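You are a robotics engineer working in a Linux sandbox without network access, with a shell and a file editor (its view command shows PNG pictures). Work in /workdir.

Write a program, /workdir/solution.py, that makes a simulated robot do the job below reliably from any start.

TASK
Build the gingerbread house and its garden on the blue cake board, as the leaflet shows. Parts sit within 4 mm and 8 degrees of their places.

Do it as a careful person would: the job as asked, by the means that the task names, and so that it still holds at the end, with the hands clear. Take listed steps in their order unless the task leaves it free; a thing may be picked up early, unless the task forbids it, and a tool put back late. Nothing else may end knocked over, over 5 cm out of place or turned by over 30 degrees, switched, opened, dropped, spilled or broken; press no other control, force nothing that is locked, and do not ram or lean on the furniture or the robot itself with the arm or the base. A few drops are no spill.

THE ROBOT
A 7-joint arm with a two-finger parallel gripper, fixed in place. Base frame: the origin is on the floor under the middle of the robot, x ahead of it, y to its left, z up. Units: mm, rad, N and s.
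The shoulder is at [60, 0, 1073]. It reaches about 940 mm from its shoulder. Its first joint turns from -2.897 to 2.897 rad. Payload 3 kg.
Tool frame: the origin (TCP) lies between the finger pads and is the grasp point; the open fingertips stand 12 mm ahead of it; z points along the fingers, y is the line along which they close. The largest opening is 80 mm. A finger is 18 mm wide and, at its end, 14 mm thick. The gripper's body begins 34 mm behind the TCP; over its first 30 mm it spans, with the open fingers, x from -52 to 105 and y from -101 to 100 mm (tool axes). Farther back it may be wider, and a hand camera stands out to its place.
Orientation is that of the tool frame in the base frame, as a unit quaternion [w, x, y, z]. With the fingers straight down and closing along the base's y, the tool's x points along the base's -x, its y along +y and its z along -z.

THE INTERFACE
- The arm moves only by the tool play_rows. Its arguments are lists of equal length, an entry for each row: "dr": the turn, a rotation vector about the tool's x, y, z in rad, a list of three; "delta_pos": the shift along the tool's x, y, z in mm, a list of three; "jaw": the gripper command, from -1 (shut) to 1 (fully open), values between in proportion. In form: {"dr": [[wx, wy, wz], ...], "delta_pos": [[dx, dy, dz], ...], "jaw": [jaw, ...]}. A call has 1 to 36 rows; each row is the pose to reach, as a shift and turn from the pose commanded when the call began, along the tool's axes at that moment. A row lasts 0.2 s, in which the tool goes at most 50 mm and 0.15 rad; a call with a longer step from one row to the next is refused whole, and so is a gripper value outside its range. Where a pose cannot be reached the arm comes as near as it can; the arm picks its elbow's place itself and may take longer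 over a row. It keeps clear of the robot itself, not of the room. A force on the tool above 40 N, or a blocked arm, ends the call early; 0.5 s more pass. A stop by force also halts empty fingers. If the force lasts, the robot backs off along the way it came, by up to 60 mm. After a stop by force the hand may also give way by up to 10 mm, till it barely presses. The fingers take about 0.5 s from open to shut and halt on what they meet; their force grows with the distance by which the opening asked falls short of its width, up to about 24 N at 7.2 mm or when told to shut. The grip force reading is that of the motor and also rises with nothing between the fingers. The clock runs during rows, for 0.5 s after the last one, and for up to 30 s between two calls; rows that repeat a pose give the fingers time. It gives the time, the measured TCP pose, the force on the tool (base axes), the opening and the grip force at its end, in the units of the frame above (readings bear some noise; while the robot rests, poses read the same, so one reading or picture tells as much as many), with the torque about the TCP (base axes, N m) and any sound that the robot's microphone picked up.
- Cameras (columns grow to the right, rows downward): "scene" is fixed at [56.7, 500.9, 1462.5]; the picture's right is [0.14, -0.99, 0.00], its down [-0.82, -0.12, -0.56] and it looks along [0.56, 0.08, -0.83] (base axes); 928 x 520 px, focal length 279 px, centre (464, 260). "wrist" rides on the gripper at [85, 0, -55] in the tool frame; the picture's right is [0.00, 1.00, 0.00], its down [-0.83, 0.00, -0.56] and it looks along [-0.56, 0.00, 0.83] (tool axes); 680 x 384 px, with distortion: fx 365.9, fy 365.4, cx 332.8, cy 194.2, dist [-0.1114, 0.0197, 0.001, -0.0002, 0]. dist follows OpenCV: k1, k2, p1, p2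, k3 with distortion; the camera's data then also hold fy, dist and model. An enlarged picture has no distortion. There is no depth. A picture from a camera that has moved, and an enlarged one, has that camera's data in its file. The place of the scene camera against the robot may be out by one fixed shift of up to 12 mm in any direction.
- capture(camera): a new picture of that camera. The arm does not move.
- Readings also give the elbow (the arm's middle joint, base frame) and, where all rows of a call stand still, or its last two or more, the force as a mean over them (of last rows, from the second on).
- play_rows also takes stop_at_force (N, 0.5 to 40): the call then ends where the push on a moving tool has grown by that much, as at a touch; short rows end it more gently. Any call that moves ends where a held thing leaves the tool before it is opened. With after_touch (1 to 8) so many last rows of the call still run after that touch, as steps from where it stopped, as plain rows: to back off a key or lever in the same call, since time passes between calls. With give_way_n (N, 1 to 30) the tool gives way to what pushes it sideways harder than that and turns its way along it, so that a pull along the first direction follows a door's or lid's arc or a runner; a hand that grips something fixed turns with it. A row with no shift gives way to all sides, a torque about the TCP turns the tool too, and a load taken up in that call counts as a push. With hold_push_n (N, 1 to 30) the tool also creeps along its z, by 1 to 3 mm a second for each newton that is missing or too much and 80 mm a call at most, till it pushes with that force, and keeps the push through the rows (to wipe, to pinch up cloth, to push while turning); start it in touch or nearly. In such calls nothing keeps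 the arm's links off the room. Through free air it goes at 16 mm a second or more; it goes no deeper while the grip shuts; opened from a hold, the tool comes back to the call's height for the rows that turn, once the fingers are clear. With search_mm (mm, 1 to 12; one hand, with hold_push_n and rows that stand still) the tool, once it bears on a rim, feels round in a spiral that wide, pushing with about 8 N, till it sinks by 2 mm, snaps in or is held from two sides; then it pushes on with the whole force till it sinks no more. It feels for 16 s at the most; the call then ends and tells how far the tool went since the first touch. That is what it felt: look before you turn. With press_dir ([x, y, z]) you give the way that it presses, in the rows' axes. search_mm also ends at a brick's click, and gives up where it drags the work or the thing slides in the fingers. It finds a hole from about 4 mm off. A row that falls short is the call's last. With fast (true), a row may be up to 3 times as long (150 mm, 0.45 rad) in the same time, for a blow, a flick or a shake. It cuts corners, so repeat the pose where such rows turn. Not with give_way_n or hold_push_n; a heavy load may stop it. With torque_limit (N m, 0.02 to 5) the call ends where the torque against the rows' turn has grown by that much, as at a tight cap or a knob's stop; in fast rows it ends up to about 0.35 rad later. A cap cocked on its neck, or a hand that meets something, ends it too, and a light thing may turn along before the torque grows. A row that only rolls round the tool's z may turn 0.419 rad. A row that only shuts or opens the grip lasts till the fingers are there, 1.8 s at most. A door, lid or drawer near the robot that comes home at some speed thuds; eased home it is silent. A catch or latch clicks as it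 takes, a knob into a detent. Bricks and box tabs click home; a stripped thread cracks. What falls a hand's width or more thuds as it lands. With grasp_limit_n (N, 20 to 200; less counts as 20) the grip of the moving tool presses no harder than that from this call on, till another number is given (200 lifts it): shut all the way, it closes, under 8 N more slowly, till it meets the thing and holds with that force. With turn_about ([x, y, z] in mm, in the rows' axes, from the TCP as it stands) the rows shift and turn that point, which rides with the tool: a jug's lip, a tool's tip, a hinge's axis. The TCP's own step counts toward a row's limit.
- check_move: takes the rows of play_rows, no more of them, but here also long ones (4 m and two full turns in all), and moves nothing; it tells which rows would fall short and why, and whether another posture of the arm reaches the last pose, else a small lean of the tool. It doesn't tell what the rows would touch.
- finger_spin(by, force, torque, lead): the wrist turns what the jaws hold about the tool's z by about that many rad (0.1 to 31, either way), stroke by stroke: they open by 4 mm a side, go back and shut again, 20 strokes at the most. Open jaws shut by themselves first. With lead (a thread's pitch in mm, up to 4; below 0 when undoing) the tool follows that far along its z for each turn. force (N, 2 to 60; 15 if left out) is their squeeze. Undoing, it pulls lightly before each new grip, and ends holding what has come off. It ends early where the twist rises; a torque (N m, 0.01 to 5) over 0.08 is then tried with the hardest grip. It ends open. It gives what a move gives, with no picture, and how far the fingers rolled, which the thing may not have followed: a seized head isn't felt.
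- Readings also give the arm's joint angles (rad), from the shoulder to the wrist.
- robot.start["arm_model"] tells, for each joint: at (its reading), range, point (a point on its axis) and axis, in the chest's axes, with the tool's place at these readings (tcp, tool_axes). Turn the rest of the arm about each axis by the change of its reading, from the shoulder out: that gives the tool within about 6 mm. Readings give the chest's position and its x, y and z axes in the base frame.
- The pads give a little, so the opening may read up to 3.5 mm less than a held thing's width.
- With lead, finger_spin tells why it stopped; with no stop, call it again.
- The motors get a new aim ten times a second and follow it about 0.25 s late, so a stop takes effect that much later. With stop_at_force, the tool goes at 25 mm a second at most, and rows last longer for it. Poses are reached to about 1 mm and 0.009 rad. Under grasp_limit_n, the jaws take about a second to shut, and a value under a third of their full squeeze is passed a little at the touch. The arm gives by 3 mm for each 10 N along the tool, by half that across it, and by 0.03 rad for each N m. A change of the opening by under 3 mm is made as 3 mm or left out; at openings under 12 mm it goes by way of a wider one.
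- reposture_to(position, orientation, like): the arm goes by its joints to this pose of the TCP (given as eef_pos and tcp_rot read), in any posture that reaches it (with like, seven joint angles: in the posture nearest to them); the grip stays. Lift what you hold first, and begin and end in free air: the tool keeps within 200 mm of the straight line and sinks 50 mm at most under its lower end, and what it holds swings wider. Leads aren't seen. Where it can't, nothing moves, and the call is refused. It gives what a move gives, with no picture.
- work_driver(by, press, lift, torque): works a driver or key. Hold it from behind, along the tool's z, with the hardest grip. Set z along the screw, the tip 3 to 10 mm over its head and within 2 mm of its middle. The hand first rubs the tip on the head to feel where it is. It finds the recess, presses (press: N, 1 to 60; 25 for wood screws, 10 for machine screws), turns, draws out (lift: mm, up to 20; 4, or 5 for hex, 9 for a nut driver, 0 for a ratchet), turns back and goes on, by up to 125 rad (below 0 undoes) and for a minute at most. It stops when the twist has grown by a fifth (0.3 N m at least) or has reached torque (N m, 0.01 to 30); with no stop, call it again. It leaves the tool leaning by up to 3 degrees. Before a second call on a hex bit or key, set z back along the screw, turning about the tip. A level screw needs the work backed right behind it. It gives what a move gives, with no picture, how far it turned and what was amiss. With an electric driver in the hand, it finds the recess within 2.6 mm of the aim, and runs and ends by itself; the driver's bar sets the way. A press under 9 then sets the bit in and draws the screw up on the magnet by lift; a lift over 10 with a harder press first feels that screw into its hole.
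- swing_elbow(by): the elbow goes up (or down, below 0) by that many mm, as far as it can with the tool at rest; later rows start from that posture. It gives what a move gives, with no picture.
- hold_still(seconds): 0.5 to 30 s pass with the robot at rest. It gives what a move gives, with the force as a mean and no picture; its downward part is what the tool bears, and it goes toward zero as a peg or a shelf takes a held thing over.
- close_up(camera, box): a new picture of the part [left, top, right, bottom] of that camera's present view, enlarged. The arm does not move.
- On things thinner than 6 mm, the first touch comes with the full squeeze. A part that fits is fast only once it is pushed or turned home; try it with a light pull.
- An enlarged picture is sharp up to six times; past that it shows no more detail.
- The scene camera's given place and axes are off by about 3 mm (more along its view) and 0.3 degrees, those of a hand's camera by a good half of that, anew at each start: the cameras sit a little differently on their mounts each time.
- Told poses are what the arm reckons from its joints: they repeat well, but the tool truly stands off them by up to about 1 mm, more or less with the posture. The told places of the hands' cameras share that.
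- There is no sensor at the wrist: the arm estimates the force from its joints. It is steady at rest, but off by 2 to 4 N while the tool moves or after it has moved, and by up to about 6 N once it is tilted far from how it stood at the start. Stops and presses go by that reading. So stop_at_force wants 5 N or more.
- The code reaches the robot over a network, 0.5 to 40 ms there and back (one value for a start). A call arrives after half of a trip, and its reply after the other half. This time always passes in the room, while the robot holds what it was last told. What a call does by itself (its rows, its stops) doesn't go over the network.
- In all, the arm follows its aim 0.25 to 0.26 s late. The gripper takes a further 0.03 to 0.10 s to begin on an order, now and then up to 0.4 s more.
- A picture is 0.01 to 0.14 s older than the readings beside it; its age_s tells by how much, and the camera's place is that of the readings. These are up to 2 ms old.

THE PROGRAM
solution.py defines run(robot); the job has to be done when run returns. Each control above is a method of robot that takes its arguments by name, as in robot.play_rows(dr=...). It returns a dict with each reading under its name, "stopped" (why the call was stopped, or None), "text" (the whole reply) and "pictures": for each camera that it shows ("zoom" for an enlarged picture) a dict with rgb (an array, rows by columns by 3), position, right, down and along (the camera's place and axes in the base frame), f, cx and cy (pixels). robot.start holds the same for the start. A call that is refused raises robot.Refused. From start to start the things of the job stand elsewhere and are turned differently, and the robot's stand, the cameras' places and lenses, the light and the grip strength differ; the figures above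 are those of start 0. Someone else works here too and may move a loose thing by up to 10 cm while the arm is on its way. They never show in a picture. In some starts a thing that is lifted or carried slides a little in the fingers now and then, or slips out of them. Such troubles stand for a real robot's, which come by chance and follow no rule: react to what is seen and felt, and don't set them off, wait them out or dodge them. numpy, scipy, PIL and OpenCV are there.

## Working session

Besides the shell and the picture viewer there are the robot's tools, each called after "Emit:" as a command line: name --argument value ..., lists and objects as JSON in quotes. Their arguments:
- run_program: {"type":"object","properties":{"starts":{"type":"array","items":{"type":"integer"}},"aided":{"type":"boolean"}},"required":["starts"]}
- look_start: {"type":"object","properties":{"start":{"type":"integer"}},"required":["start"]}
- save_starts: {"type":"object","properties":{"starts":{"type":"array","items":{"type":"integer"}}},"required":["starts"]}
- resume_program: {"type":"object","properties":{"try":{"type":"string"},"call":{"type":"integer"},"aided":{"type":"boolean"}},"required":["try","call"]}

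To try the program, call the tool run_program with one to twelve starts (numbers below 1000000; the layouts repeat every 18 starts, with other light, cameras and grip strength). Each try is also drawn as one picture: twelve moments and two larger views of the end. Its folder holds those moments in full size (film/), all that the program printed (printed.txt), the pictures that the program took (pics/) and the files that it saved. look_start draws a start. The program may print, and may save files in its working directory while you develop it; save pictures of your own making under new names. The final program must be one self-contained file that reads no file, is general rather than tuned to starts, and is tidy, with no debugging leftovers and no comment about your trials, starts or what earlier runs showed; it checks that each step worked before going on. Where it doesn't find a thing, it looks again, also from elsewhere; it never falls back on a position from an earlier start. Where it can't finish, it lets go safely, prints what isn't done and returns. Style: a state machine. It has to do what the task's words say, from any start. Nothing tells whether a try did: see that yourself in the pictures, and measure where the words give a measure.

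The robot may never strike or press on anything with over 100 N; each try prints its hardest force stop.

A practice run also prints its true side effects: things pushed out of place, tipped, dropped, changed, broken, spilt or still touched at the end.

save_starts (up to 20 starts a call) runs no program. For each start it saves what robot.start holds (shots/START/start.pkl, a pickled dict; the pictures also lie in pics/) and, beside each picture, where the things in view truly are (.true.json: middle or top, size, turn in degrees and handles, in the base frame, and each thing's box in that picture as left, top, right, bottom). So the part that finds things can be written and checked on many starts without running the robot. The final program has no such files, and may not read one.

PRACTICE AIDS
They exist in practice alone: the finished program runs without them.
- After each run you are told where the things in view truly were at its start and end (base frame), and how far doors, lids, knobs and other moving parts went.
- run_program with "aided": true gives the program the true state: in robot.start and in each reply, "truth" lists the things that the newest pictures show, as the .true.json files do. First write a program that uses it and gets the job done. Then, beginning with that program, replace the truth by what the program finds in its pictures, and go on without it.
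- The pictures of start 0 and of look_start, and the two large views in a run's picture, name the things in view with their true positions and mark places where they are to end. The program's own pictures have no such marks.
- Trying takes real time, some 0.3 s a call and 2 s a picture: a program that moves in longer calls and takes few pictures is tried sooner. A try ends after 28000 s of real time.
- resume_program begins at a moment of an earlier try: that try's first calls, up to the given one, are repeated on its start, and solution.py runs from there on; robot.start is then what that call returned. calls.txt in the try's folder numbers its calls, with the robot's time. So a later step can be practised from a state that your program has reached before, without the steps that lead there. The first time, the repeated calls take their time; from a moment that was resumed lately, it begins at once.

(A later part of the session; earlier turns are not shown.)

```bash
cd /workdir && ls && wc -l src/*.py && cat src/g_job.py
```

```text
data
dev
m.png
m0.png
m1.png
m2.png
mont.py
pics
py
runs
shots
solution.py
src
src_bak1
src_bak10
src_bak2
src_bak3
src_bak4
src_bak5
src_bak6
src_bak7
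src_bak8
src_bak9
start0
   302 src/a_geometry.py
   169 src/b_shapes.py
   380 src/c_vision.py
   232 src/d_arm.py
   383 src/e_plan.py
   220 src/f_table.py
   445 src/g_job.py
  2131 total

# ------------------------------------------------------------------------------ the job

HOVER = 70.0        # over a grip, for the look before and after
MOST_TRIES = 10     # for each seat
MOST_SEARCHES = 5   # for a part that cannot be found or taken
SWAYS = (0, 0.5, -0.5, 0.25, -0.25, 0)      # each of them looks from other sides
# Where a part that catches is tried next: along the camera's view, in which it is seen least well, and across.
NUDGES = [(0, 0), (0, 0), (-1.4, 0), (1.4, 0), (0, 1), (0, -1), (-2.6, 0), (2.6, 0),
          (-1.2, 1.4), (1.2, -1.4), (-1.2, -1.4), (1.2, 1.4)]


class Job:
    """The state machine: each state is a method that returns the next one."""

    def __init__(self, robot):
        self.arm, self.table = Arm(robot), Table()
        self.steps = leaflet_steps(self.table.board)
        self.part, self.plan = None, None
        self.views = []         # pictures that the next state goes on with
        self.guesses = []       # where a part that went missing may be
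        self.way_out = []       # the shifts that lift the part
        self.gates = []         # those that the part in the hand has still to pass
        self.attempts = 0       # at the first of them
        self.board_searches = 0

    def run(self):
        state = self.find_board
        while state:
            state = state()

    # -- helpers

    @property
    def seats(self):
        return [seat for step in self.steps for seat in step]

    @property
    def open_seats(self):
        """The free seats of the first step that is not done."""
        return next(filter(None, ([seat for seat in step if not seat.part] for step in self.steps)), [])

    @property
    def load(self):
        return next(iter(self.table.riders(self.arm.hand)), None)

    def follow_route(self, goal):
        path = route(self.arm.hand, self.load, goal, self.table.bodies)
        if not (path and self.arm.reaches(*path) and self.arm.move(*path)):
            return False
        self.arm.raise_elbow()
        return True

    def travel(self, goal):
        """Goes to a pose round everything that is known; tells whether it arrived.

        Where the joints do not allow that, it goes by way of an easy pose."""
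        if self.follow_route(goal):
            return True
        if self.load and not self.arm.holding:
            return False
        stop = easy_pose(bearing(self.arm.T[:3, 3]))
        if not self.arm.reaches(stop):
            return self.unwind(stop) and self.follow_route(goal)
        return self.arm.reaches(stop, goal) and self.follow_route(stop) and self.follow_route(goal)

    def unwind(self, goal):
        """Frees a wrist that has flipped over: up into free air, and from there by the joints."""
        stops = [raised(self.arm.T, height, pull) for height in (1020, 980, 940) for pull in (0, 80, 160)]
        return any(map(self.follow_route, stops)) and self.arm.reposture(goal)

    def view_of(self, target, swing=0.0, pitch=0.35, distance=440):
        """A picture of a point in a list, if need be from nearer the robot; it is empty if the arm cannot get there."""
        for ease in (0, 0.25, 0.5):
            if self.travel(looking_at(target, bearing(target) + swing * (1 - ease), pitch + ease, distance)):
                return [self.arm.look()]
        return []

    def look_at(self, body, margin=8):
        """The whole view from where the hand is, and an enlarged one of a body."""
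        whole = self.arm.look()
        return [whole, *self.arm.look_closer(body, whole, margin)]

    def first_workable(self, candidates):
        for plan in itertools.islice(candidates, 60):
            fetch = [] if self.load else [plan.pick(HOVER), plan.pick(), plan.pick(HOVER)]
            if self.arm.reaches(easy_pose(bearing(plan.part.centre)), *fetch, plan.place(HOVER), plan.place()):
                return plan
        return None

    def detours(self, part, places, seats):
        """Plans that bring a part to a place where it can be taken anew, with a grip that suits one of the seats."""
        @functools.cache
        def useful(place):
            onward = plans([Part(part.name, place.T)], seats, self.table.others(part))
            return not place.has(part) and self.first_workable(onward)
        return plans([part], places, self.table.bodies, useful=useful)

    def ways(self, parts, seats):
        """Series of plans that bring one of the parts nearer to one of the seats, the most direct first."""
        table = self.table
        yield plans(parts, seats, table.bodies)
        for part in parts:
            parking = table.parking(part)
            if part.fallen:
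                yield plans([part], parking, table.bodies)
                yield self.detours(part, table.beds(part, 1), parking)
            else:
                yield self.detours(part, parking, seats)
        for other in table.riders(None):
            if other not in parts and clearance(other, parts, 30) < 30:
                away = [place for place in table.parking(other) if clearance(Body(other.shape, place.T), parts, 50) == 50]
                yield plans([other], away, table.bodies)

    # -- states that find things

    def find_board(self):
        arm, table = self.arm, self.table
        self.board_searches += 1
        table.locate(table.board, [arm.look('scene')], SHOULDER, 1200)
        arm.move(shifted(arm.T, Z * max(1100 - arm.T[2, 3], 0)))
        guesses = [table.board.centre] * table.board.found
        guesses += [around_shoulder(angle, 580) for angle in bearing(arm.T[:3, 3]) + np.arange(0, -3, -0.6)]
        for guess in guesses:
            self.views = self.view_of(guess)
            if self.views and table.locate(table.board, self.views, guess, 600):
                arm.gains = arm.gains * white_balance(table.board, self.views)
                self.views[0].adjust(arm.correction, arm.gains)
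                return self.find_leaflet
        return self.finish

    def find_leaflet(self):
        table, middle = self.table, self.table.board.centre
        behind = around_shoulder(bearing(middle), radius(middle) + 220) + Z * 130
        for swing in (0, 0.4, -0.4):
            if table.locate(table.leaflet, self.views + self.view_of(behind, swing, 1.0, 480), middle, 450):
                break
        return self.calibrate_camera

    def calibrate_camera(self):
        arm, table = self.arm, self.table
        close = [view for swing, pitch in ((1.1, 0.6), (0, 0.1), (-1.1, 0.6))
                 for view in self.view_of(table.board.centre, swing, pitch, 260)]
        if fit(table.board, self.views + close, table.bodies, FLAT, 10) < 0.6 * SEEN:
            return self.find_board if self.board_searches < 3 else self.finish
        arm.correction = calibrate(table.board, self.views + close, table.bodies)
        return self.survey

    def survey(self):
        """Looks to both sides of the board for whatever has not been found."""
        table, middle = self.table, self.table.board.centre
        for swing, farther in ((0.6, 0), (0.9, 0), (0.4, 150), (0.3, -150)):
            missing = [body for body in (table.rack, *table.riders(None), table.tray) if not body.found]
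            if not missing:
                break
            for side in (-1, 1):
                self.views += self.view_of(around_shoulder(bearing(middle) + side * swing, radius(middle) + farther))
            for body in missing:
                table.locate(body, self.views, middle, 600)
        table.map_cloth(self.views)
        return self.choose

    def scan(self):
        """Looks over the whole table for a part that is missing."""
        table, part, middle = self.table, self.part, self.table.board.centre
        for swings, farther in (((0.6, 0, -0.6), 0), ((-0.9, -0.3, 0.3, 0.9), -120), ((0.45, -0.45), 120)):
            views = [view for swing in swings
                     for view in self.view_of(around_shoulder(bearing(middle) + swing, radius(middle) + farther),
                                              2 * SWAYS[part.searches - 1])]
            if table.identify(part, views, [seat.T for seat in table.slots(part)], middle, 600):
                return self.examine
        return self.choose

    def seek(self):
        """Looks from three sides for a part that is not where it was taken to be."""
        table, part = self.table, self.part
        middle = np.r_[part.centre[:2], RACK_TOP + 20]
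        anew = SWAYS[part.searches]
        views = [view for swing in (0, 1.1, -1.1) for view in self.view_of(middle, swing + anew, 0.5 - anew / 3, 330)]
        for body in (table.board, table.rack, table.tray):
            if np.linalg.norm(body.centre - middle) < 220 and not table.follow(body, views, 6):
                table.locate(body, views, body.centre, 350)
        if table.identify(part, views, [part.T, *self.guesses], middle, 220):
            return self.examine
        self.guesses = []
        return self.choose

    def examine(self):
        """Looks closely at how the part that was sought stands or lies."""
        table, part = self.table, self.part
        middle, views = part.centre, []
        for swing in np.array([-0.9, 0.9]) + SWAYS[part.searches]:
            for whole in self.view_of(middle, swing, 0.65, 260):
                views += self.arm.look_closer(part, whole, 20) or [whole]
        guesses = [part.T, *(T for T in self.guesses if gap(T, part.T)[0] < 40)]
        if views:
            table.identify(part, views, guesses, middle, part.shape.radius + 30)
        for seat in self.open_seats:
            if seat.has(part):
                seat.part = part
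        self.guesses = []
        return self.choose

    # -- states that fetch a part

    def choose(self):
        table, seats = self.table, [seat for seat in self.open_seats if seat.tries < MOST_TRIES]
        if not seats:
            return self.finish
        used = [seat.part for seat in self.seats]
        parts = [part for part in table.parts if part not in used and part.name in [seat.name for seat in seats]]
        doubtful = min(parts, key=lambda part: (part.found, part.searches, part.T[2, 2]))
        # A part that is missing may lie in the way of the others, so it is looked for first.
        ready = [part for part in parts if part.found and (doubtful.found or doubtful.searches) and table.way_out(part)]
        plan = next(filter(None, map(self.first_workable, self.ways(ready, seats))), None)
        if plan:
            self.part, self.plan = plan.part, plan
            plan.part.picks.append(plan.pick())
            (plan.seat if plan.seat in seats else seats[0]).tries += 1
            return self.approach
        if doubtful.searches == MOST_SEARCHES:
            return self.finish
        self.part = doubtful
        doubtful.searches += 1
        return self.seek if doubtful.found else self.scan

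    def approach(self):
        arm, table, plan, part = self.arm, self.table, self.plan, self.plan.part
        if part.kind.brittle:
            arm.trim_jaws(plan.grip.width)
        arm.jaws(plan.pick_opening)
        if not self.travel(plan.pick(HOVER)):
            return self.choose
        expected, self.views = part.T, self.look_at(part)
        if part.carrier:
            table.follow(part.carrier, self.views, 6)
            seen = table.refit(part, self.views, SNUG, 3)
        else:
            seen = table.refit_loose(part, self.views)
        if not seen:
            return self.seek
        self.way_out = table.way_out(part)
        return self.grasp if self.way_out and gap(part.T, expected)[0] < 8 else self.choose

    def grasp(self):
        arm, table, plan, part = self.arm, self.table, self.plan, self.plan.part
        height = plan.depth + 8
        arm.move(plan.pick(height))
        views = self.look_at(part)
        if not table.refit(part, views, np.multiply(SNUG, 0.6), 2.5):
            return self.seek
        if not part.carrier:
            table.refit_loose(part, self.views + views)
        arm.settle(plan.pick(height))
        if arm.creep(-part.rise * height, 3):
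            arm.settle(plan.pick())
        if gap(arm.T, plan.pick())[0] < 3:      # the fingertips may just touch what a part lies on
            if part.kind.brittle:
                arm.pinch(plan.grip.width)
            else:
                width = arm.feel(plan.grip.width) if part.kind.capped else plan.grip.width
                arm.jaws(width + 3)
                arm.jaws(width - part.kind.squeeze)
            if arm.holding and arm.width < plan.grip.width + 2.4:
                self.guesses, part.searches = [part.T], 0
                # The pads centre and square the part; its other errors stay.
                error = twist(inverse(plan.pick()) @ arm.T) * [1, 0, 1, 0, 1, 0]
                part.put(arm.T @ inverse(plan.grip.pose @ pose(error[:3], error[3:])), arm.hand)
                return self.lift
            arm.jaws(plan.pick_opening)
        arm.creep(part.rise * height, 4, 8)
        return self.seek

    def lift(self):
        for shift in self.way_out:
            self.arm.creep(shift, 3 if shift is self.way_out[0] else 5, 10)
            if not self.arm.holding:
                return self.lost
        return self.carry

    def lost(self):
        """The part has slipped out of the fingers."""
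        arm, plan, part = self.arm, self.plan, self.plan.part
        self.guesses.append(plan.seated)
        fallen = shifted(part.T, Z * (RACK_TOP - part.T[2, 3]))
        part.put(min(fallen, *self.guesses, key=lambda T: gap(T, fallen)[0] + 30 * (T is fallen)), None)
        arm.jaws(plan.pick_opening)
        arm.creep(Z * 50, 5, 10)
        return self.seek

    # -- states that set a part in

    def target(self, height, aside=0.0, swivel=0.0):
        """The tool's pose that holds the part at a height over its seat."""
        return self.plan.over(height) @ pose(Y * aside, Z * swivel) @ inverse(self.load.local)

    def height(self):
        """How high the part in the hand is over its seat."""
        way = self.plan.way
        return (self.load.T - self.plan.over())[:3, 3] @ way / (way @ way)

    def go_to_height(self, height):
        if abs(height - self.height()) > 1:
            self.arm.creep(self.plan.way * (height - self.height()), 4, 9)

    def lookout(self):
        """The height from which the part in the hand and its seat are first looked at."""
        heights = self.plan.seat.gates[0].top + np.arange(25, 101, 15)
        return next((height for height in heights if self.plan.hidden(height, self.table.bodies) < 0.25), heights[0])

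    def easiest(self, *poses):
        """Of poses of the tool, the one that suits the arm best and leaves the hand the most room."""
        obstacles = self.table.others(self.load)
        return min(poses, key=lambda T: strain(T) - clearance(Body(self.arm.hand.shape, T), obstacles, 10))

    def entry(self, height, nudge):
        """The target for the next gate, turned as that asks, the way that is nearest."""
        poses = [self.target(height, swivel=side * self.gates[0].swivel) for side in (-1, 1)]
        nearest = min(poses, key=lambda T: gap(T, self.arm.T)[1])
        return shifted(nearest, apply(turned(Z, heading(-nearest[:3, 0])), (*nudge, 0)))

    def watch(self):
        """Refits the part in the hand and its seat to fresh pictures; tells whether the seat's base was seen."""
        arm, table, part, seat = self.arm, self.table, self.load, self.plan.seat
        views = self.look_at(part, 14)
        table.refit_held(part, self.plan.grip.squash, views, arm.T @ PADS, self.attempts > 0)
        seen = seat.base is TABLE or table.follow(seat.base, views[:1])
        if seat.mate:
            table.refit(seat.mate.part, views, (0.3, 0.5, 0.1, 0.003, 0.002, 0.005), 2.5)
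        return seen

    def sound(self):
        """Sets the part down on its socket's rim, to square it and to feel how far it hangs from the fingers."""
        rim, part = self.gates[0].top, self.load
        self.go_to_height(rim + 16)
        self.arm.settle(self.easiest(self.target(rim + 16, 5), self.target(rim + 16, -5)))
        if not self.arm.creep(self.plan.way * -20, 1.5, 7):
            part.T = shifted(part.T, Z * (rim + 0.5 - self.height()))
        self.go_to_height(rim + 5)

    def carry(self):
        table, seat = self.table, self.plan.seat
        self.gates, self.attempts = list(seat.gates), 0
        for looked_again in (False, True):
            height, swivel = self.lookout(), self.gates[0].swivel
            arrived = self.travel(self.easiest(self.target(height, swivel=swivel), self.target(height, swivel=-swivel)))
            if not self.arm.holding:
                return self.lost
            if not arrived:
                return self.put_back
            if self.watch() or looked_again:
                break
            views = self.view_of(seat.base.centre) + self.view_of(seat.base.centre, 0.8)
            if not (table.follow(seat.base, views, 8) or table.locate(seat.base, views, seat.base.centre, 350)):
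                return self.put_back
        return self.insert

    def insert(self):
        arm, plan, gate = self.arm, self.plan, self.gates[0]
        self.go_to_height(gate.top + 3)
        self.watch()
        self.go_to_height(gate.top + 3)
        arm.settle(self.entry(gate.top + 3, NUDGES[self.attempts]), self.load.local[:3, 3])
        goal = gate.passed - 2.5 if self.gates[1:] else 0 if plan.part.kind.drop else -2
        arm.creep(plan.way * (goal - self.height()), 1.5, 9)
        if not arm.holding:
            return self.lost
        self.watch()
        if self.height() > gate.passed:
            return self.back_off
        self.gates, self.attempts = self.gates[1:], 0
        if not self.gates:
            return self.release
        arm.settle(self.target(self.height()))
        return self.insert

    def back_off(self):
        """The part has stopped short: it has caught on something, or hangs lower than it was taken to."""
        seat = self.plan.seat
        self.attempts += 1
        if self.attempts == len(NUDGES):
            self.go_to_height(seat.gates[0].top + 15)
            return self.put_back
        if seat.rim and not self.gates[1:] and self.attempts % 4 == 1 and not self.load.kind.brittle:
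            self.sound()
        if self.gates[0] is seat.gates[0]:
            self.go_to_height(self.lookout())
            self.watch()
        return self.insert if self.arm.holding else self.lost

    def put_back(self):
        """Finds a place to park the part in the hand."""
        table, plan = self.table, self.plan
        if not self.arm.holding:
            return self.lost
        if plan.seat not in self.seats:
            return self.set_down
        parking = self.first_workable(plans([plan.part], table.parking(plan.part), table.bodies, plan.grip))
        if not parking:
            return self.set_down
        self.plan = parking
        return self.carry

    def set_down(self):
        """Lowers the part until it rests on whatever is under it, and lets go."""
        arm, plan, part = self.arm, self.plan, self.plan.part
        arm.creep(Z * (TABLE_TOP - 3 - apply(part.T, part.shape.corners)[:, 2].min()), 4, 7)
        arm.jaws(plan.grip.width + 9)
        part.put(part.T, None)
        arm.creep(Z * (plan.depth + 12), 4, 8)
        return self.seek

    def release(self):
        arm, plan = self.arm, self.plan
        arm.jaws(plan.place_opening)
        plan.part.put(plan.seated, None if plan.seat.base is TABLE else plan.seat.base)
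        self.guesses = []
        arm.creep(plan.way * (plan.depth + 12), 4, 8)
        return self.check

    def check(self):
        """Looks from two sides whether the part sits in its place now that it is let go."""
        arm, table, plan, part = self.arm, self.table, self.plan, self.plan.part
        views = []
        for _ in range(2):
            if any(map(self.travel, viewpoints(part, arm.T, table.bodies, views))):
                views += self.look_at(part)
        if part.carrier:
            table.follow(part.carrier, views)
        if not table.confirm(part, views, plan.seated):
            part.put(plan.seated, None)
        elif plan.seat.has(part):
            plan.seat.part = part
            return self.choose
        self.guesses = [plan.seated]
        return self.seek

    def finish(self):
        self.travel(easy_pose(bearing(self.arm.T[:3, 3])))
        undone = [seat.name for seat in self.seats if not seat.part]
        print('Not done: ' + ', '.join(undone) if undone else 'The house and its garden are built.')


def run(robot):
    Job(robot).run()
```

```bash
cd /workdir && cat src/d_arm.py src/e_plan.py
```

```text
# ------------------------------------------------------------------------------ the arm

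SHOULDER = np.array([60.0, 0.0, 1073.0])
FULL_STRETCH = 716.0            # from the shoulder to the wrist
CAMERA = pose((85, 0, -55), np.array([[0, -0.826, -0.564], [1, 0, 0], [0, -0.564, 0.826]]))
CAMERA_PITCH = rad(34.3)        # between the fingers and the camera's line of sight
PADS = pose((0, 0, 3))          # the middle of the pads
WHOLE = {'wrist': (0, 0, 680, 384), 'scene': (0, 0, 928, 520)}
MOST_ROWS = 30
PINCH = 0.65                    # how far under its width the jaws shut on a brittle thing


def pointing(yaw, tilt=0.0):
    """Fingers down with the camera looking toward yaw, then tilted toward where it looks."""
    return turned(Z, yaw) @ turned(Y, -tilt) @ pose(turn=np.diag([-1.0, 1.0, -1.0]))


def looking_at(target, yaw, pitch, distance):
    """The tool's pose from which the camera sees the target, pitch away from straight down."""
    T = pointing(yaw, pitch - CAMERA_PITCH)
    return shifted(T, target - apply(T @ CAMERA, Z * distance))


def bearing(point):
    return heading(point - SHOULDER)


def radius(point):
    return np.linalg.norm((point - SHOULDER)[:2])


def around_shoulder(angle, distance):
    """The point of the table at this bearing and radius."""
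    return np.r_[SHOULDER[:2] + distance * np.array([np.cos(angle), np.sin(angle)]), RACK_TOP]


def easy_pose(angle):
    """A pose high over the table at this bearing, with every joint well within its range."""
    return shifted(pointing(angle + np.pi / 4), around_shoulder(angle, 470) + Z * 270)


def raised(T, height, pull):
    """The pose T lifted to at least a height, and pulled toward the robot."""
    inward = -pull * unit((T[:3, 3] - SHOULDER) * [1, 1, 0])
    return shifted(T, inward + Z * max(height - T[2, 3], 0))


def posture(T):
    """With the elbow up: the wrist's distance from the shoulder, its bend, and its roll from mid-range."""
    x, z = T[:3, 0], T[:3, 2]
    line = T[:3, 3] - 207 * z - SHOULDER
    line -= 88 * unit(line - (line @ z) * z)
    stretch = np.linalg.norm(line)
    at_wrist = np.arccos(np.clip((393 ** 2 + stretch ** 2 - 327 ** 2) / (2 * 393 * stretch), -1, 1))
    pitch = np.arcsin(line[2] / stretch) - at_wrist - 0.21
    forearm = unit(line * [1, 1, 0]) * np.cos(pitch) + Z * np.sin(pitch)
    level, hinge = unit(np.cross(Z, line)), np.cross(forearm, z)
    side = np.sign(hinge @ level)
    hinge = side * hinge + 0.6 * level
    roll = np.arctan2(z @ np.cross(hinge, x), hinge @ x)
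    return stretch, side * np.arccos(forearm @ z), wrapped(0.75 * np.pi + roll)


def strain(T):
    """How awkward a pose is for the arm; infinite if it is out of the question."""
    stretch, bend, roll = posture(T)
    if stretch > FULL_STRETCH or bend < -0.55 or abs(roll) > 2.7:
        return np.inf
    return (max(stretch - 650, 0) / 25) ** 2 + (max(0.45 - bend, 0) / 0.35) ** 2 + (max(abs(roll) - 2, 0) / 0.35) ** 2


def sweep(A, B, stride, turn, eased=False):
    """Poses from A to B, a stride and a turn apart at most, the way round that the wrist allows."""
    def attitude(T):
        axis = np.cross(-Z, T[:3, 2])
        lean = unit(axis) * np.arctan2(np.linalg.norm(axis), -T[2, 2])
        return np.r_[T[:3, 3], lean, heading(-(pose(turn=-lean) @ T)[:3, 0])]

    start, change = attitude(A), attitude(B) - attitude(A)
    allowed = wrapped(bearing(B[:3, 3]) - bearing(A[:3, 3])) - (posture(B)[2] - posture(A)[2])
    change[6] = allowed + wrapped(change[6] - allowed) if gap(A, B)[1] > 0.3 else wrapped(change[6])
    count = max(np.linalg.norm(change[:3]) / stride, (np.linalg.norm(change[3:6]) + abs(change[6])) / turn, 1e-6)
    shares = np.linspace(0, 1, int(np.ceil(count * 1.5 + 1 if eased else count)) + 1)[1:]
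    shares = shares ** 2 * (3 - 2 * shares) if eased else shares
    return [pose(at[:3], at[3:6]) @ pointing(at[6]) for at in start + shares[:, None] * change]


class Arm:
    """Moves the tool, works the jaws and takes pictures."""

    def __init__(self, robot):
        self.robot = robot
        self.opening, self.pinching = 80.0, False
        self.hand = Body(hand_shape(80), np.eye(4))
        self.correction, self.gains = np.eye(4), np.ones(3)
        self._note(robot.start)
        self.commanded = self.T

    def _note(self, reply):
        self.width, self.grip_force, self.elbow = reply['width'], reply['grasp_force'], np.array(reply['elbow'])
        self.hand.T = pose(reply['eef_pos'], Rotation.from_quat(np.roll(reply['tcp_rot'], -1)).as_matrix())
        self.hand.shape = hand_shape(round(self.width))

    @property
    def T(self):
        return self.hand.T

    @property
    def holding(self):
        if self.pinching:
            return self.width > self.opening - 0.1
        return self.grip_force > 0.7 and self.width > self.opening + 0.3

    def _rows(self, poses):
        steps = np.array([twist(inverse(self.commanded) @ T) for T in poses])
        for before, turn in zip(steps[:, 3:], steps[1:, 3:]):
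            turn[:] = min(turn, turn - 2 * np.pi * unit(turn), key=lambda way: np.linalg.norm(way - before))
        return dict(delta_pos=steps[:, :3].tolist(), dr=steps[:, 3:].tolist(), jaw=[self.opening / 40 - 1] * len(poses))

    def _play(self, poses, **options):
        for some in np.array_split(np.array(poses), -(-len(poses) // MOST_ROWS)):
            held, reply = self.holding, self.robot.play_rows(**self._rows(some), **options)
            self._note(reply)
            if held and not self.holding and self.width > self.opening + 0.3:
                self._note(self.robot.hold_still(seconds=0.5))      # slack, but not shut: read the grip again
            # The joints stick and slip, so one reading tells only roughly what is commanded.
            self.commanded = self.T if reply['stopped'] else between(some[-1], self.T, 0.4)
            if reply['stopped']:
                return False
        return True

    def _through(self, goals, *pace):
        return [T for A, B in zip([self.commanded, *goals], goals) for T in sweep(A, B, *pace)]

    def reaches(self, *goals):
        """Whether the arm can go through these poses in turn."""
        try:
            return 'would fall short' not in self.robot.check_move(**self._rows(self._through(goals, 400, 1.0)))
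        except self.robot.Refused:
            return False

    def move(self, *goals):
        """Straight moves through free air; tells whether the arm arrived."""
        free = self._play(self._through(goals, 45, 0.14, True))
        distance, angle = gap(self.T, goals[-1])
        return free and distance < 6 and angle < 0.05

    def reposture(self, goal):
        """Goes by the joints to an easy pose, with the elbow up; tells whether the arm arrived."""
        try:
            self._note(self.robot.reposture_to(
                position=goal[:3, 3].tolist(), like=[bearing(goal[:3, 3]), -0.2, 0, 2.4, 0, 0.9, -0.8],
                orientation=np.roll(Rotation.from_matrix(goal[:3, :3]).as_quat(), 1).tolist()))
        except self.robot.Refused:
            return False
        self.commanded = self.T
        return gap(self.T, goal)[0] < 10

    def settle(self, goal, point=(0, 0, 0)):
        """Goes to a pose close by, until a point that rides with the tool is well in its place."""
        for _ in range(4):
            miss = apply(goal, point) - apply(self.T, point)
            if np.linalg.norm(miss * [1, 1, 0.4]) < 0.55 and gap(self.T, goal)[1] < 0.009:
                break
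            self.move(goal)

    def creep(self, shift, stride, force=6.0):
        """A slow straight shift that ends at a touch; tells whether it went all the way."""
        return self._play(sweep(self.commanded, shifted(self.commanded, shift), stride, 1), stop_at_force=force)

    def jaws(self, opening):
        self.opening, self.pinching = float(np.clip(opening, 0, 80)), False
        self._play([self.commanded] * 3)

    def jaws_miss(self, opening):
        """Works the jaws, and tells by how much they stand wider than asked."""
        self.jaws(opening)
        return self.width - opening

    def feel(self, width):
        """How wide a thing is that the pads may meet a little sooner than at this width."""
        self.jaws(width + 4.3)
        felt = width + 0.3 + self.jaws_miss(width + 0.3)
        self.jaws(width + 9)
        return max(felt, width)

    def trim_jaws(self, width):
        """Readies the empty jaws for a pinch at this width.

        They step by whole millimetres from where they stand, and only a long stroke changes the odd fraction."""
        for stroke in range(40):
            misses = [self.jaws_miss(width - PINCH + wider) for wider in (14, 10, 7, 3)]
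            if np.abs(misses).max() < 0.35 and abs(np.mean(misses)) < 0.16:
                break
            self.jaws(4 + stroke * 2.7 % 7)

    def pinch(self, width):
        """Shuts trimmed jaws on a brittle thing by their least step, which ends a hair under its width."""
        if abs(self.jaws_miss(width - PINCH + 3)) < 0.38:
            self.jaws(width - 0.2)
            self.pinching = True

    def raise_elbow(self):
        """Brings the elbow back over the line to the wrist if it has strayed to the side."""
        wrist = apply(self.T, Z * -207)
        if abs((self.elbow - SHOULDER) @ unit(np.cross(Z, wrist - SHOULDER))) > 45:
            self._note(self.robot.swing_elbow(by=100))

    def look(self, camera='wrist', box=None):
        """An undistorted picture of a part of the camera's view, by default of all."""
        reply = self.robot.close_up(camera=camera, box=[int(edge) for edge in box or WHOLE[camera]])
        picture, hand = reply['pictures']['zoom'], Body(self.hand.shape, self.T)
        return View(picture, hand, self.correction, self.gains) if camera == 'wrist' else View(picture, hand)

    def look_closer(self, body, whole, margin):
        """An enlarged picture of a body that the whole view shows, in a list; none if it would gain nothing."""
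        pixels, depth = whole.project(apply(body.T, body.shape.wires))
        shown = whole.holds(pixels)
        if not shown.any():
            return []
        # The raw picture, in which the box is given, has a longer focal length at its middle.
        flat = (pixels[shown] - whole.middle) / whole.focal
        pixels = whole.middle + 366 * flat * (1 - 0.1 * np.minimum((flat ** 2).sum(1, keepdims=True), 1))
        low, high = pixels.min(0), pixels.max(0)
        share = max(((high - low + 2 * margin * 366 / depth[shown].min()) / whole.size).max(), 1 / 4)
        if share > 0.8:
            return []
        size = np.array(WHOLE['wrist'][2:])
        corner = np.clip((low + high - share * size) / 2, 0, (1 - share) * size)
        return [self.look(box=[*corner, *(corner + share * size)])]


# ------------------------------------------------------------------------------ the plan

FROM_ABOVE = -0.55      # the upward part of the fingers' direction is less than this
FROM_ASIDE = -0.3       # and less than this where a part that has fallen is stood up
ON_FACE, ON_SIDE = (np.pi / 2, 0, 0), (0, rad(102), 0)      # the turns by which a part falls over


@dataclass(eq=False)
class Grip:
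    pose: np.ndarray    # of the tool in the part's frame
    width: float
    cost: float
    squash: float       # to what share of its width the pads press the part
    span: float         # what the open jaws have to take in
    tipped: np.ndarray  # how the closing jaws tip the part, where the hand leans to reach it


@dataclass
class Kind:
    shape: Shape
    symmetry: int       # in how many turns about its z it looks the same
    grips: list
    lines: list         # on which the jaws can take it when it has fallen over: middle, direction and width
    squeeze: float      # by how much the jaws are asked to shut under its width
    face: tuple = (0, 1, 0)     # the side from which it is seen best
    rock: float = 0.003         # how far it may rock from pad to pad
    drop: float = 0.0           # how far over its seat it is let go
    falls: tuple = (ON_FACE,)   # the ways in which it can lie
    stout: bool = False         # let go aslant, it drops onto its foot
    capped: bool = False        # the pads may meet a cap that is wider than the rest, and crush it
    squat: bool = False         # caught aslant on its socket's rim, it looks nearly as if it were seated

    @property
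    def brittle(self):
        return self.squeeze == PINCH


def grips(width, yaws, spots, tilts, cost=0.0, squash=1.0):
    """Grips with the middle of the pads at spots of a part, tilted by so many degrees."""
    return [Grip(pose(spot) @ pointing(yaw, rad(tilt)) @ inverse(PADS), width, cost + (tilt / 35) ** 2, squash,
                 width, np.eye(4)) for yaw, spot, tilt in itertools.product(yaws, spots, tilts)]


def leaning(upright, degrees, pivot):
    """Grips by the faces that reach farther: the hand leans, and the part tips about a height as the jaws shut."""
    return [replace(grip, cost=grip.cost + 2.5 + degrees / 8,
                    span=grip.width + 2 * rad(degrees) * (grip.pose[2, 3] - pivot + 12),
                    tipped=pose(Z * pivot, X * side * rad(degrees)) @ pose(Z * -pivot))
            for grip in upright for side in (-1, 1)]


BY_FACES, BY_EDGES, ALL_ROUND = (0, np.pi), (-np.pi / 2, np.pi / 2), np.arange(16) * np.pi / 8
SLIGHT, STEEP = (0, -12, 12, -24, 24), (0, -12, 12, -22, 22, -30, 30, -37, 37, -45, 45)


def across(width, *heights):
    return [((0, 0, height), X, width) for height in heights]


def through(width, *spots):
    return [((x, 0, z), Y, width) for x, z in spots]


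def end_to_end(width, *places):
    return [((x, 0, width / 2), Z, width) for x in places]


def grips_round(T, middle, direction, width):
    """Grips from above on a line through a part in the pose T, with the pads reaching more or less far past it."""
    middle, y = apply(T, middle), T[:3, :3] @ direction
    down = unit(y[2] * y - Z)
    frame = inverse(T) @ pose(middle, np.c_[np.cross(y, down), y, down])
    return [Grip(frame @ pose(Z * (reach - 9 * (np.cos(tilt) + abs(np.sin(tilt)))), Y * tilt) @ turned(Z, yaw)
                 @ inverse(PADS), width, 4 + 5 / reach, 1.0, width, np.eye(4))
            for tilt, yaw, reach in itertools.product(rad(np.arange(-48, 49, 12)), BY_FACES, (9, 6, 3.5, 2, 1))
            if abs(y[2]) < 0.8 and middle[2] - reach > TABLE_TOP]


def gable():
    by_peak = grips(7, BY_FACES, [(0, 0, 84)], SLIGHT, squash=0.9)
    by_eave = grips(7, BY_FACES, [(-45, 0, 56), (45, 0, 56)], STEEP, 6, 0.9)
    return Kind(gable_shape(), 2, by_peak + leaning(by_peak, 7, 4.5) + leaning(by_peak, 12, 4.5) + by_eave,
                through(7, (0, 84), (-45, 50), (45, 50), (-40, 14), (40, 14)), 4.2)


def wall():
    lines = across(74, 47, 29, 11) + end_to_end(58, -22, 0, 22) + through(7, (0, 45), (-25, 40), (25, 40))
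    return Kind(wall_shape(), 2, grips(7, BY_FACES, [(0, 0, 42)], SLIGHT, squash=0.9), lines, 4.2)


def door():
    holds = grips(29.5, BY_EDGES, [(0, 0, 28)], STEEP) + grips(29.5, BY_EDGES, [(0, -4, 33), (0, 4, 33)], STEEP, 1)
    return Kind(door_shape(), 2, holds, across(29.5, 28, 18, 8) + end_to_end(46.8, 0) + through(7, (0, 32)), 3.3)


def roof():
    def by_knob(height, tilts):
        return grips(28, BY_FACES, [(8.3, 0, height)], tilts, squash=0.945)

    holds = (by_knob(18, (0,)) + by_knob(20.5, STEEP[1:]) + leaning(by_knob(24, STEEP), 6, 20)
             + leaning(by_knob(26.5, STEEP), 10, 20) + grips(27, BY_EDGES, [(8.3, 0, 20.5)], STEEP, 3.5, 0.93))
    return Kind(roof_shape(), 1, holds, [], 2.7, face=(0, 0, 1))


def chimney():
    holds = (grips(26, BY_FACES, [(0, 0, 30.5)], (0,)) + grips(26, BY_FACES, [(0, 0, 32)], STEEP[1:])
             + grips(28.2, BY_EDGES, [(0, 0, 34)], SLIGHT, 2))
    lines = across(28.2, 34) + across(41.6, 8) + through(26, (0, 31))
    return Kind(chimney_shape(), 2, holds, lines, 1.7, falls=(ON_FACE, ON_SIDE), stout=True, capped=True)


def tree(shape):
    """Trees are too thin to be pinched by their faces, so they hang by the tips of a tier."""
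    lines = across(33.5, 49) + across(43.4, 29) + across(52, 6)
    return Kind(shape, 2, grips(33.5, BY_EDGES, [(0, 0, 51)], STEEP), lines, 2.5, rock=0.03)


def gumdrop(material):
    holds = grips(19.5, ALL_ROUND, [(0, 0, 18)], STEEP, squash=0.94)
    return Kind(gumdrop_shape(material), 16, holds, across(19.5, 9, 13) + end_to_end(21, 0), 4.2,
                face=(0, 0, 0), drop=2, stout=True, squat=True)


def fence():
    holds = grips(60, BY_EDGES, [(0, 0, 23), (0, 0, 27)], SLIGHT)
    return Kind(fence_shape(), 2, holds, across(60, 25, 15, 6), PINCH, drop=1)


def stick():
    holds = grips(12, ALL_ROUND, [(0, 0, 35)], SLIGHT) + grips(12, ALL_ROUND, [(0, 0, 43)], SLIGHT, 1.5)
    return Kind(stick_shape(), 16, holds, across(12, 46, 28, 10), 3.2, face=(0, 0, 0))


KINDS = {
    'gable': gable(),
    'wall': wall(),
    'door': door(),
    'roof': roof(),
    'chimney': chimney(),
    'dark tree': tree(dark_tree_shape()),
    'pale tree': tree(pale_tree_shape()),
    'orange gumdrop': gumdrop(ORANGE),
    'purple gumdrop': gumdrop(PURPLE),
    'yellow gumdrop': gumdrop(YELLOW),
    'fence': fence(),
    'candy stick': stick(),
}


class Part(Body):
    def __init__(self, name, T=NOWHERE, carrier=None):
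        self.name, self.kind = name, KINDS[name]
        self.picks = []         # the poses in which the tool has gone for it
        self.searches = 0       # since it was last in the hand
        super().__init__(self.kind.shape, T, carrier)

    @property
    def fallen(self):
        return bool(self.T[2, 2] < 0.8)

    @property
    def rise(self):
        """The way in which it comes free: a part that only leans may still be in its slot."""
        return Z if self.fallen else self.T[:3, 2]

    @property
    def grips(self):
        """Those that come from above."""
        askew = bool(self.T[2, 2] < 0.99)
        spare = [grip for line in self.kind.lines * askew for grip in grips_round(self.T, *line)]
        return [grip for grip in self.kind.grips + spare if (self.T @ grip.tipped @ grip.pose)[2, 2] < FROM_ABOVE]


@dataclass
class Gate:
    """A stretch of the way into a seat on which a part may catch, as heights over the seat."""
    top: float
    passed: float
    swivel: float = 0.0     # the part goes through it turned by this much, to be narrower


@dataclass(eq=False)
class Seat:
    """A part's place on a base, and the way from which it comes in, in its own frame."""
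    name: str
    base: Body
    pose: np.ndarray
    gates: list
    rim: bool = True        # whether the last gate is a socket with a level rim
    way: tuple = (0, 0, 1)
    mate: 'Seat' = None     # the seat of the part that it slots into
    cost: float = 0.0
    part: Part = None
    tries: int = 0

    @property
    def T(self):
        if self.mate:
            return self.base.T @ pose((*self.mate.part.local[:2, 3], 0), self.pose[:3, :3])
        return self.base.T @ self.pose

    def has(self, part):
        """Whether the part sits here, well within what the leaflet allows."""
        kind, local = part.kind, inverse(self.T) @ part.T
        spin = 0 if kind.symmetry > 2 else wrapped(heading(local[:3, 0]) * kind.symmetry) / kind.symmetry
        off = part.centre - apply(self.T, kind.shape.centre)
        return (part.name == self.name and np.linalg.norm(off) < 3.2 and not (kind.squat and off[2] > 0.9)
                and np.hypot(np.arccos(min(local[2, 2], 1)), spin) < rad(5.5))


def leaflet_steps(board):
    def seat(name, place, *gates, yaw=0.0, z=0.0, **more):
        return Seat(name, board, pose((*place, z), Z * yaw), list(gates), **more)

    across, sides = np.pi / 2, (-1, 1)
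    pitch = np.arctan2(RIDGE[1] - EAVE[1], EAVE[0])
    on_slope = pose((EAVE[0], 0, EAVE[1]), Y * pitch) @ pose((-42.7, 0, 0))
    dark_trees = [seat('dark tree', place, Gate(10.5, 4.5), yaw=across) for place in TREES]
    return [
        [seat('gable', (0, HOUSE_Y + side * 42.1), Gate(12.5, 3.5)) for side in sides],
        [seat('wall', (side * 51.75, HOUSE_Y), Gate(82, 52, rad(30)), Gate(12.5, 4.5), yaw=across) for side in sides],
        [seat('door', (0, DOOR_Y), Gate(9.5, 4.5))],
        [Seat('roof', board, pose(Y * HOUSE_Y, Z * yaw) @ on_slope, [Gate(10, 2.5)], rim=False, way=(-0.15, 0, 1))
         for yaw in (0, np.pi)],
        [seat('chimney', (0, HOUSE_Y), Gate(10, 2.5), z=99.3, rim=False)],
        dark_trees,
        [seat('pale tree', place, Gate(70, 65), Gate(35, 30), Gate(10.5, 4.5), rim=False, mate=mate)
         for place, mate in zip(TREES, dark_trees)],
        [seat(colour + ' gumdrop', place, Gate(7, 2.5), rim=False)
         for colour, place in zip(('orange', 'purple', 'yellow'), GUMDROPS)],
        [seat('fence', place, Gate(9.5, 4.5)) for place in FENCES],
        [seat('candy stick', place, Gate(15.5, 6)) for place in STICKS],
    ]


@dataclass
class Plan:
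    part: Part
    grip: Grip
    seat: Seat = None
    turn: float = 0.0   # of the part on its seat, one of those in which it looks the same
    pick_opening: float = 0.0
    place_opening: float = 0.0

    @property
    def depth(self):
        """How far the fingertips reach down past the part's top."""
        return ((apply(self.part.T, self.part.shape.corners) - self.pick()[:3, 3]) @ self.part.rise).max() + 15

    @property
    def way(self):
        return self.seat.T[:3, :3] @ self.seat.way

    @property
    def seated(self):
        return self.seat.T @ turned(Z, self.turn)

    def pick(self, height=0.0):
        return shifted(self.part.T @ self.grip.tipped @ self.grip.pose, self.part.rise * height)

    def over(self, height=0.0):
        """The part's pose at a height over the place where it is let go."""
        return shifted(self.seated, self.way * (self.part.kind.drop + height))

    def place(self, height=0.0):
        return self.over(height) @ self.grip.pose

    def hidden(self, height, bodies):
        """How much of the part the others hide from the camera at a height over its seat."""
        others = [body for body in bodies if body is not self.part]
        return hidden_share(Body(self.part.shape, self.over(height)), self.place(height), others)


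def room_for_hand(T, way, width, obstacles):
    """The cost of bringing the open hand to a pose along a way, and the opening that suits best."""
    best = np.inf, 0
    for play, cost in ((7, 0), (4.5, 0.4), (3, 1.2)):
        opening = min(width + 2 * play, 80)
        shape, least = hand_shape(round(opening)), 8
        for height in (0, 12, 30, 60):
            if least > 1:
                least = clearance(Body(shape, shifted(T, way * height)), obstacles, least)
        if least > 1:
            best = min(best, (cost + ((8 - least) / 3.5) ** 2, opening))
        if least == 8:
            break
    return best


def hidden_share(body, T, obstacles):
    """How much of a body the obstacles hide from the camera when the tool is at T."""
    origin = (T @ CAMERA)[:3, 3]
    sight = apply(body.T, body.shape.wires[::4]) - origin
    return np.mean(cast(obstacles, origin, unit(sight))[0] < np.linalg.norm(sight, axis=1))


def viewpoints(part, start, bodies, views):
    """Poses of the tool from which the camera sees a part's face unlike in the views, the best first."""
    others, face = [body for body in bodies if body is not part], part.T[:3, :3] @ part.kind.face

    def cost(T):
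        sight = (T @ CAMERA)[:3, 2]
        edge_on = max(0.8 - abs(sight @ face), 0)
        alike = max([0] + [sight @ view.T[:3, 2] - 0.7 for view in views])
        return strain(T) + 5 * hidden_share(part, T, others) + 10 * edge_on + 40 * alike + 0.4 * gap(start, T)[1]

    poses = [looking_at(part.centre, yaw, CAMERA_PITCH, distance) for yaw in ALL_ROUND for distance in (230, 300)]
    return sorted((T for T in poses if strain(T) < np.inf), key=cost)[:10]


def best_first(items, *stages):
    """What comes of the items through all stages, the cheapest first; a stage yields extra costs and new items."""
    order = itertools.count()
    queue = [(0.0, next(order), 0, item) for item in items]
    while queue:
        cost, _, done, item = heapq.heappop(queue)
        if done == len(stages):
            yield item
            continue
        for extra, successor in stages[done](item):
            if extra < np.inf:
                heapq.heappush(queue, (cost + extra, next(order), done + 1, successor))


def plans(parts, seats, bodies, held=None, useful=lambda seat: True):
    """The ways to bring one of the parts to a useful seat, the best first; held is the grip, if it has one."""
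    rooms = {}

    def awkwardness(T):
        return strain(T) - 2 * np.log(-T[2, 2])

    def room(part, T, way, width):
        key = part, width, (np.round(T, 2) + 0).tobytes()
        if key not in rooms:
            rooms[key] = room_for_hand(T, way, width, [body for body in bodies if body is not part])
        return rooms[key]

    def with_grips(part):
        for plan in (Plan(part, grip) for grip in part.grips):
            tried = sum(bool(np.less(gap(T, plan.pick()), (8, 0.25)).all()) for T in part.picks)
            yield plan.grip.cost + 1.5 * tried + awkwardness(plan.pick()), plan

    def with_room_to_pick(plan):
        cost, opening = room(plan.part, plan.pick(), plan.part.rise, plan.grip.span)
        yield cost, replace(plan, pick_opening=opening)

    def with_seats(plan):
        part = plan.part
        for seat, turn in itertools.product(seats, np.linspace(0, 2 * np.pi, part.kind.symmetry, endpoint=False)):
            plan = replace(plan, seat=seat, turn=turn)
            if seat.name == part.name and (T := plan.place())[2, 2] < (FROM_ASIDE if part.fallen else FROM_ABOVE):
                yield seat.cost + 3 * seat.tries + awkwardness(T), plan

    def with_room_to_place(plan):
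        if useful(plan.seat):
            cost, opening = room(plan.part, plan.place(), plan.way, plan.grip.width)
            if cost < np.inf:
                yield cost + 6 * plan.hidden(plan.seat.gates[-1].top + 3, bodies), replace(plan, place_opening=opening)

    if held:
        return best_first([Plan(part, held, pick_opening=held.width) for part in parts], with_seats, with_room_to_place)
    return best_first(parts, with_grips, with_room_to_pick, with_seats, with_room_to_place)


def route(hand, load, goal, obstacles):
    """Waypoints to the goal: up, across and down, no higher than it takes; None if there is no room."""
    start, obstacles = hand.T, [body for body in obstacles if body is not load]
    riders = [(hand.shape, np.eye(4))] + ([(load.shape, load.local)] if load else [])

    def room(T, limit):
        return min(clearance(Body(shape, T @ local), obstacles, limit) for shape, local in riders)

    lowest = min(start[2, 3], goal[2, 3])
    ends = min(room(start, 10), room(goal, 10)) - 1.5
    for pull, rise in sorted(itertools.product((0, 70, 140), range(0, 301, 30)), key=sum):
        first, last = raised(start, lowest + rise, pull), raised(goal, lowest + rise, pull)
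        legs = (first, last, 20 if rise else max(ends + 1, 0)), (start, first, ends), (last, goal, ends)
        if all(room(T, least + 1) > least and posture(T)[0] < FULL_STRETCH
               for A, B, least in legs for T in sweep(A, B, 18, 0.15)):
            return [first, last, goal]
    return None
```

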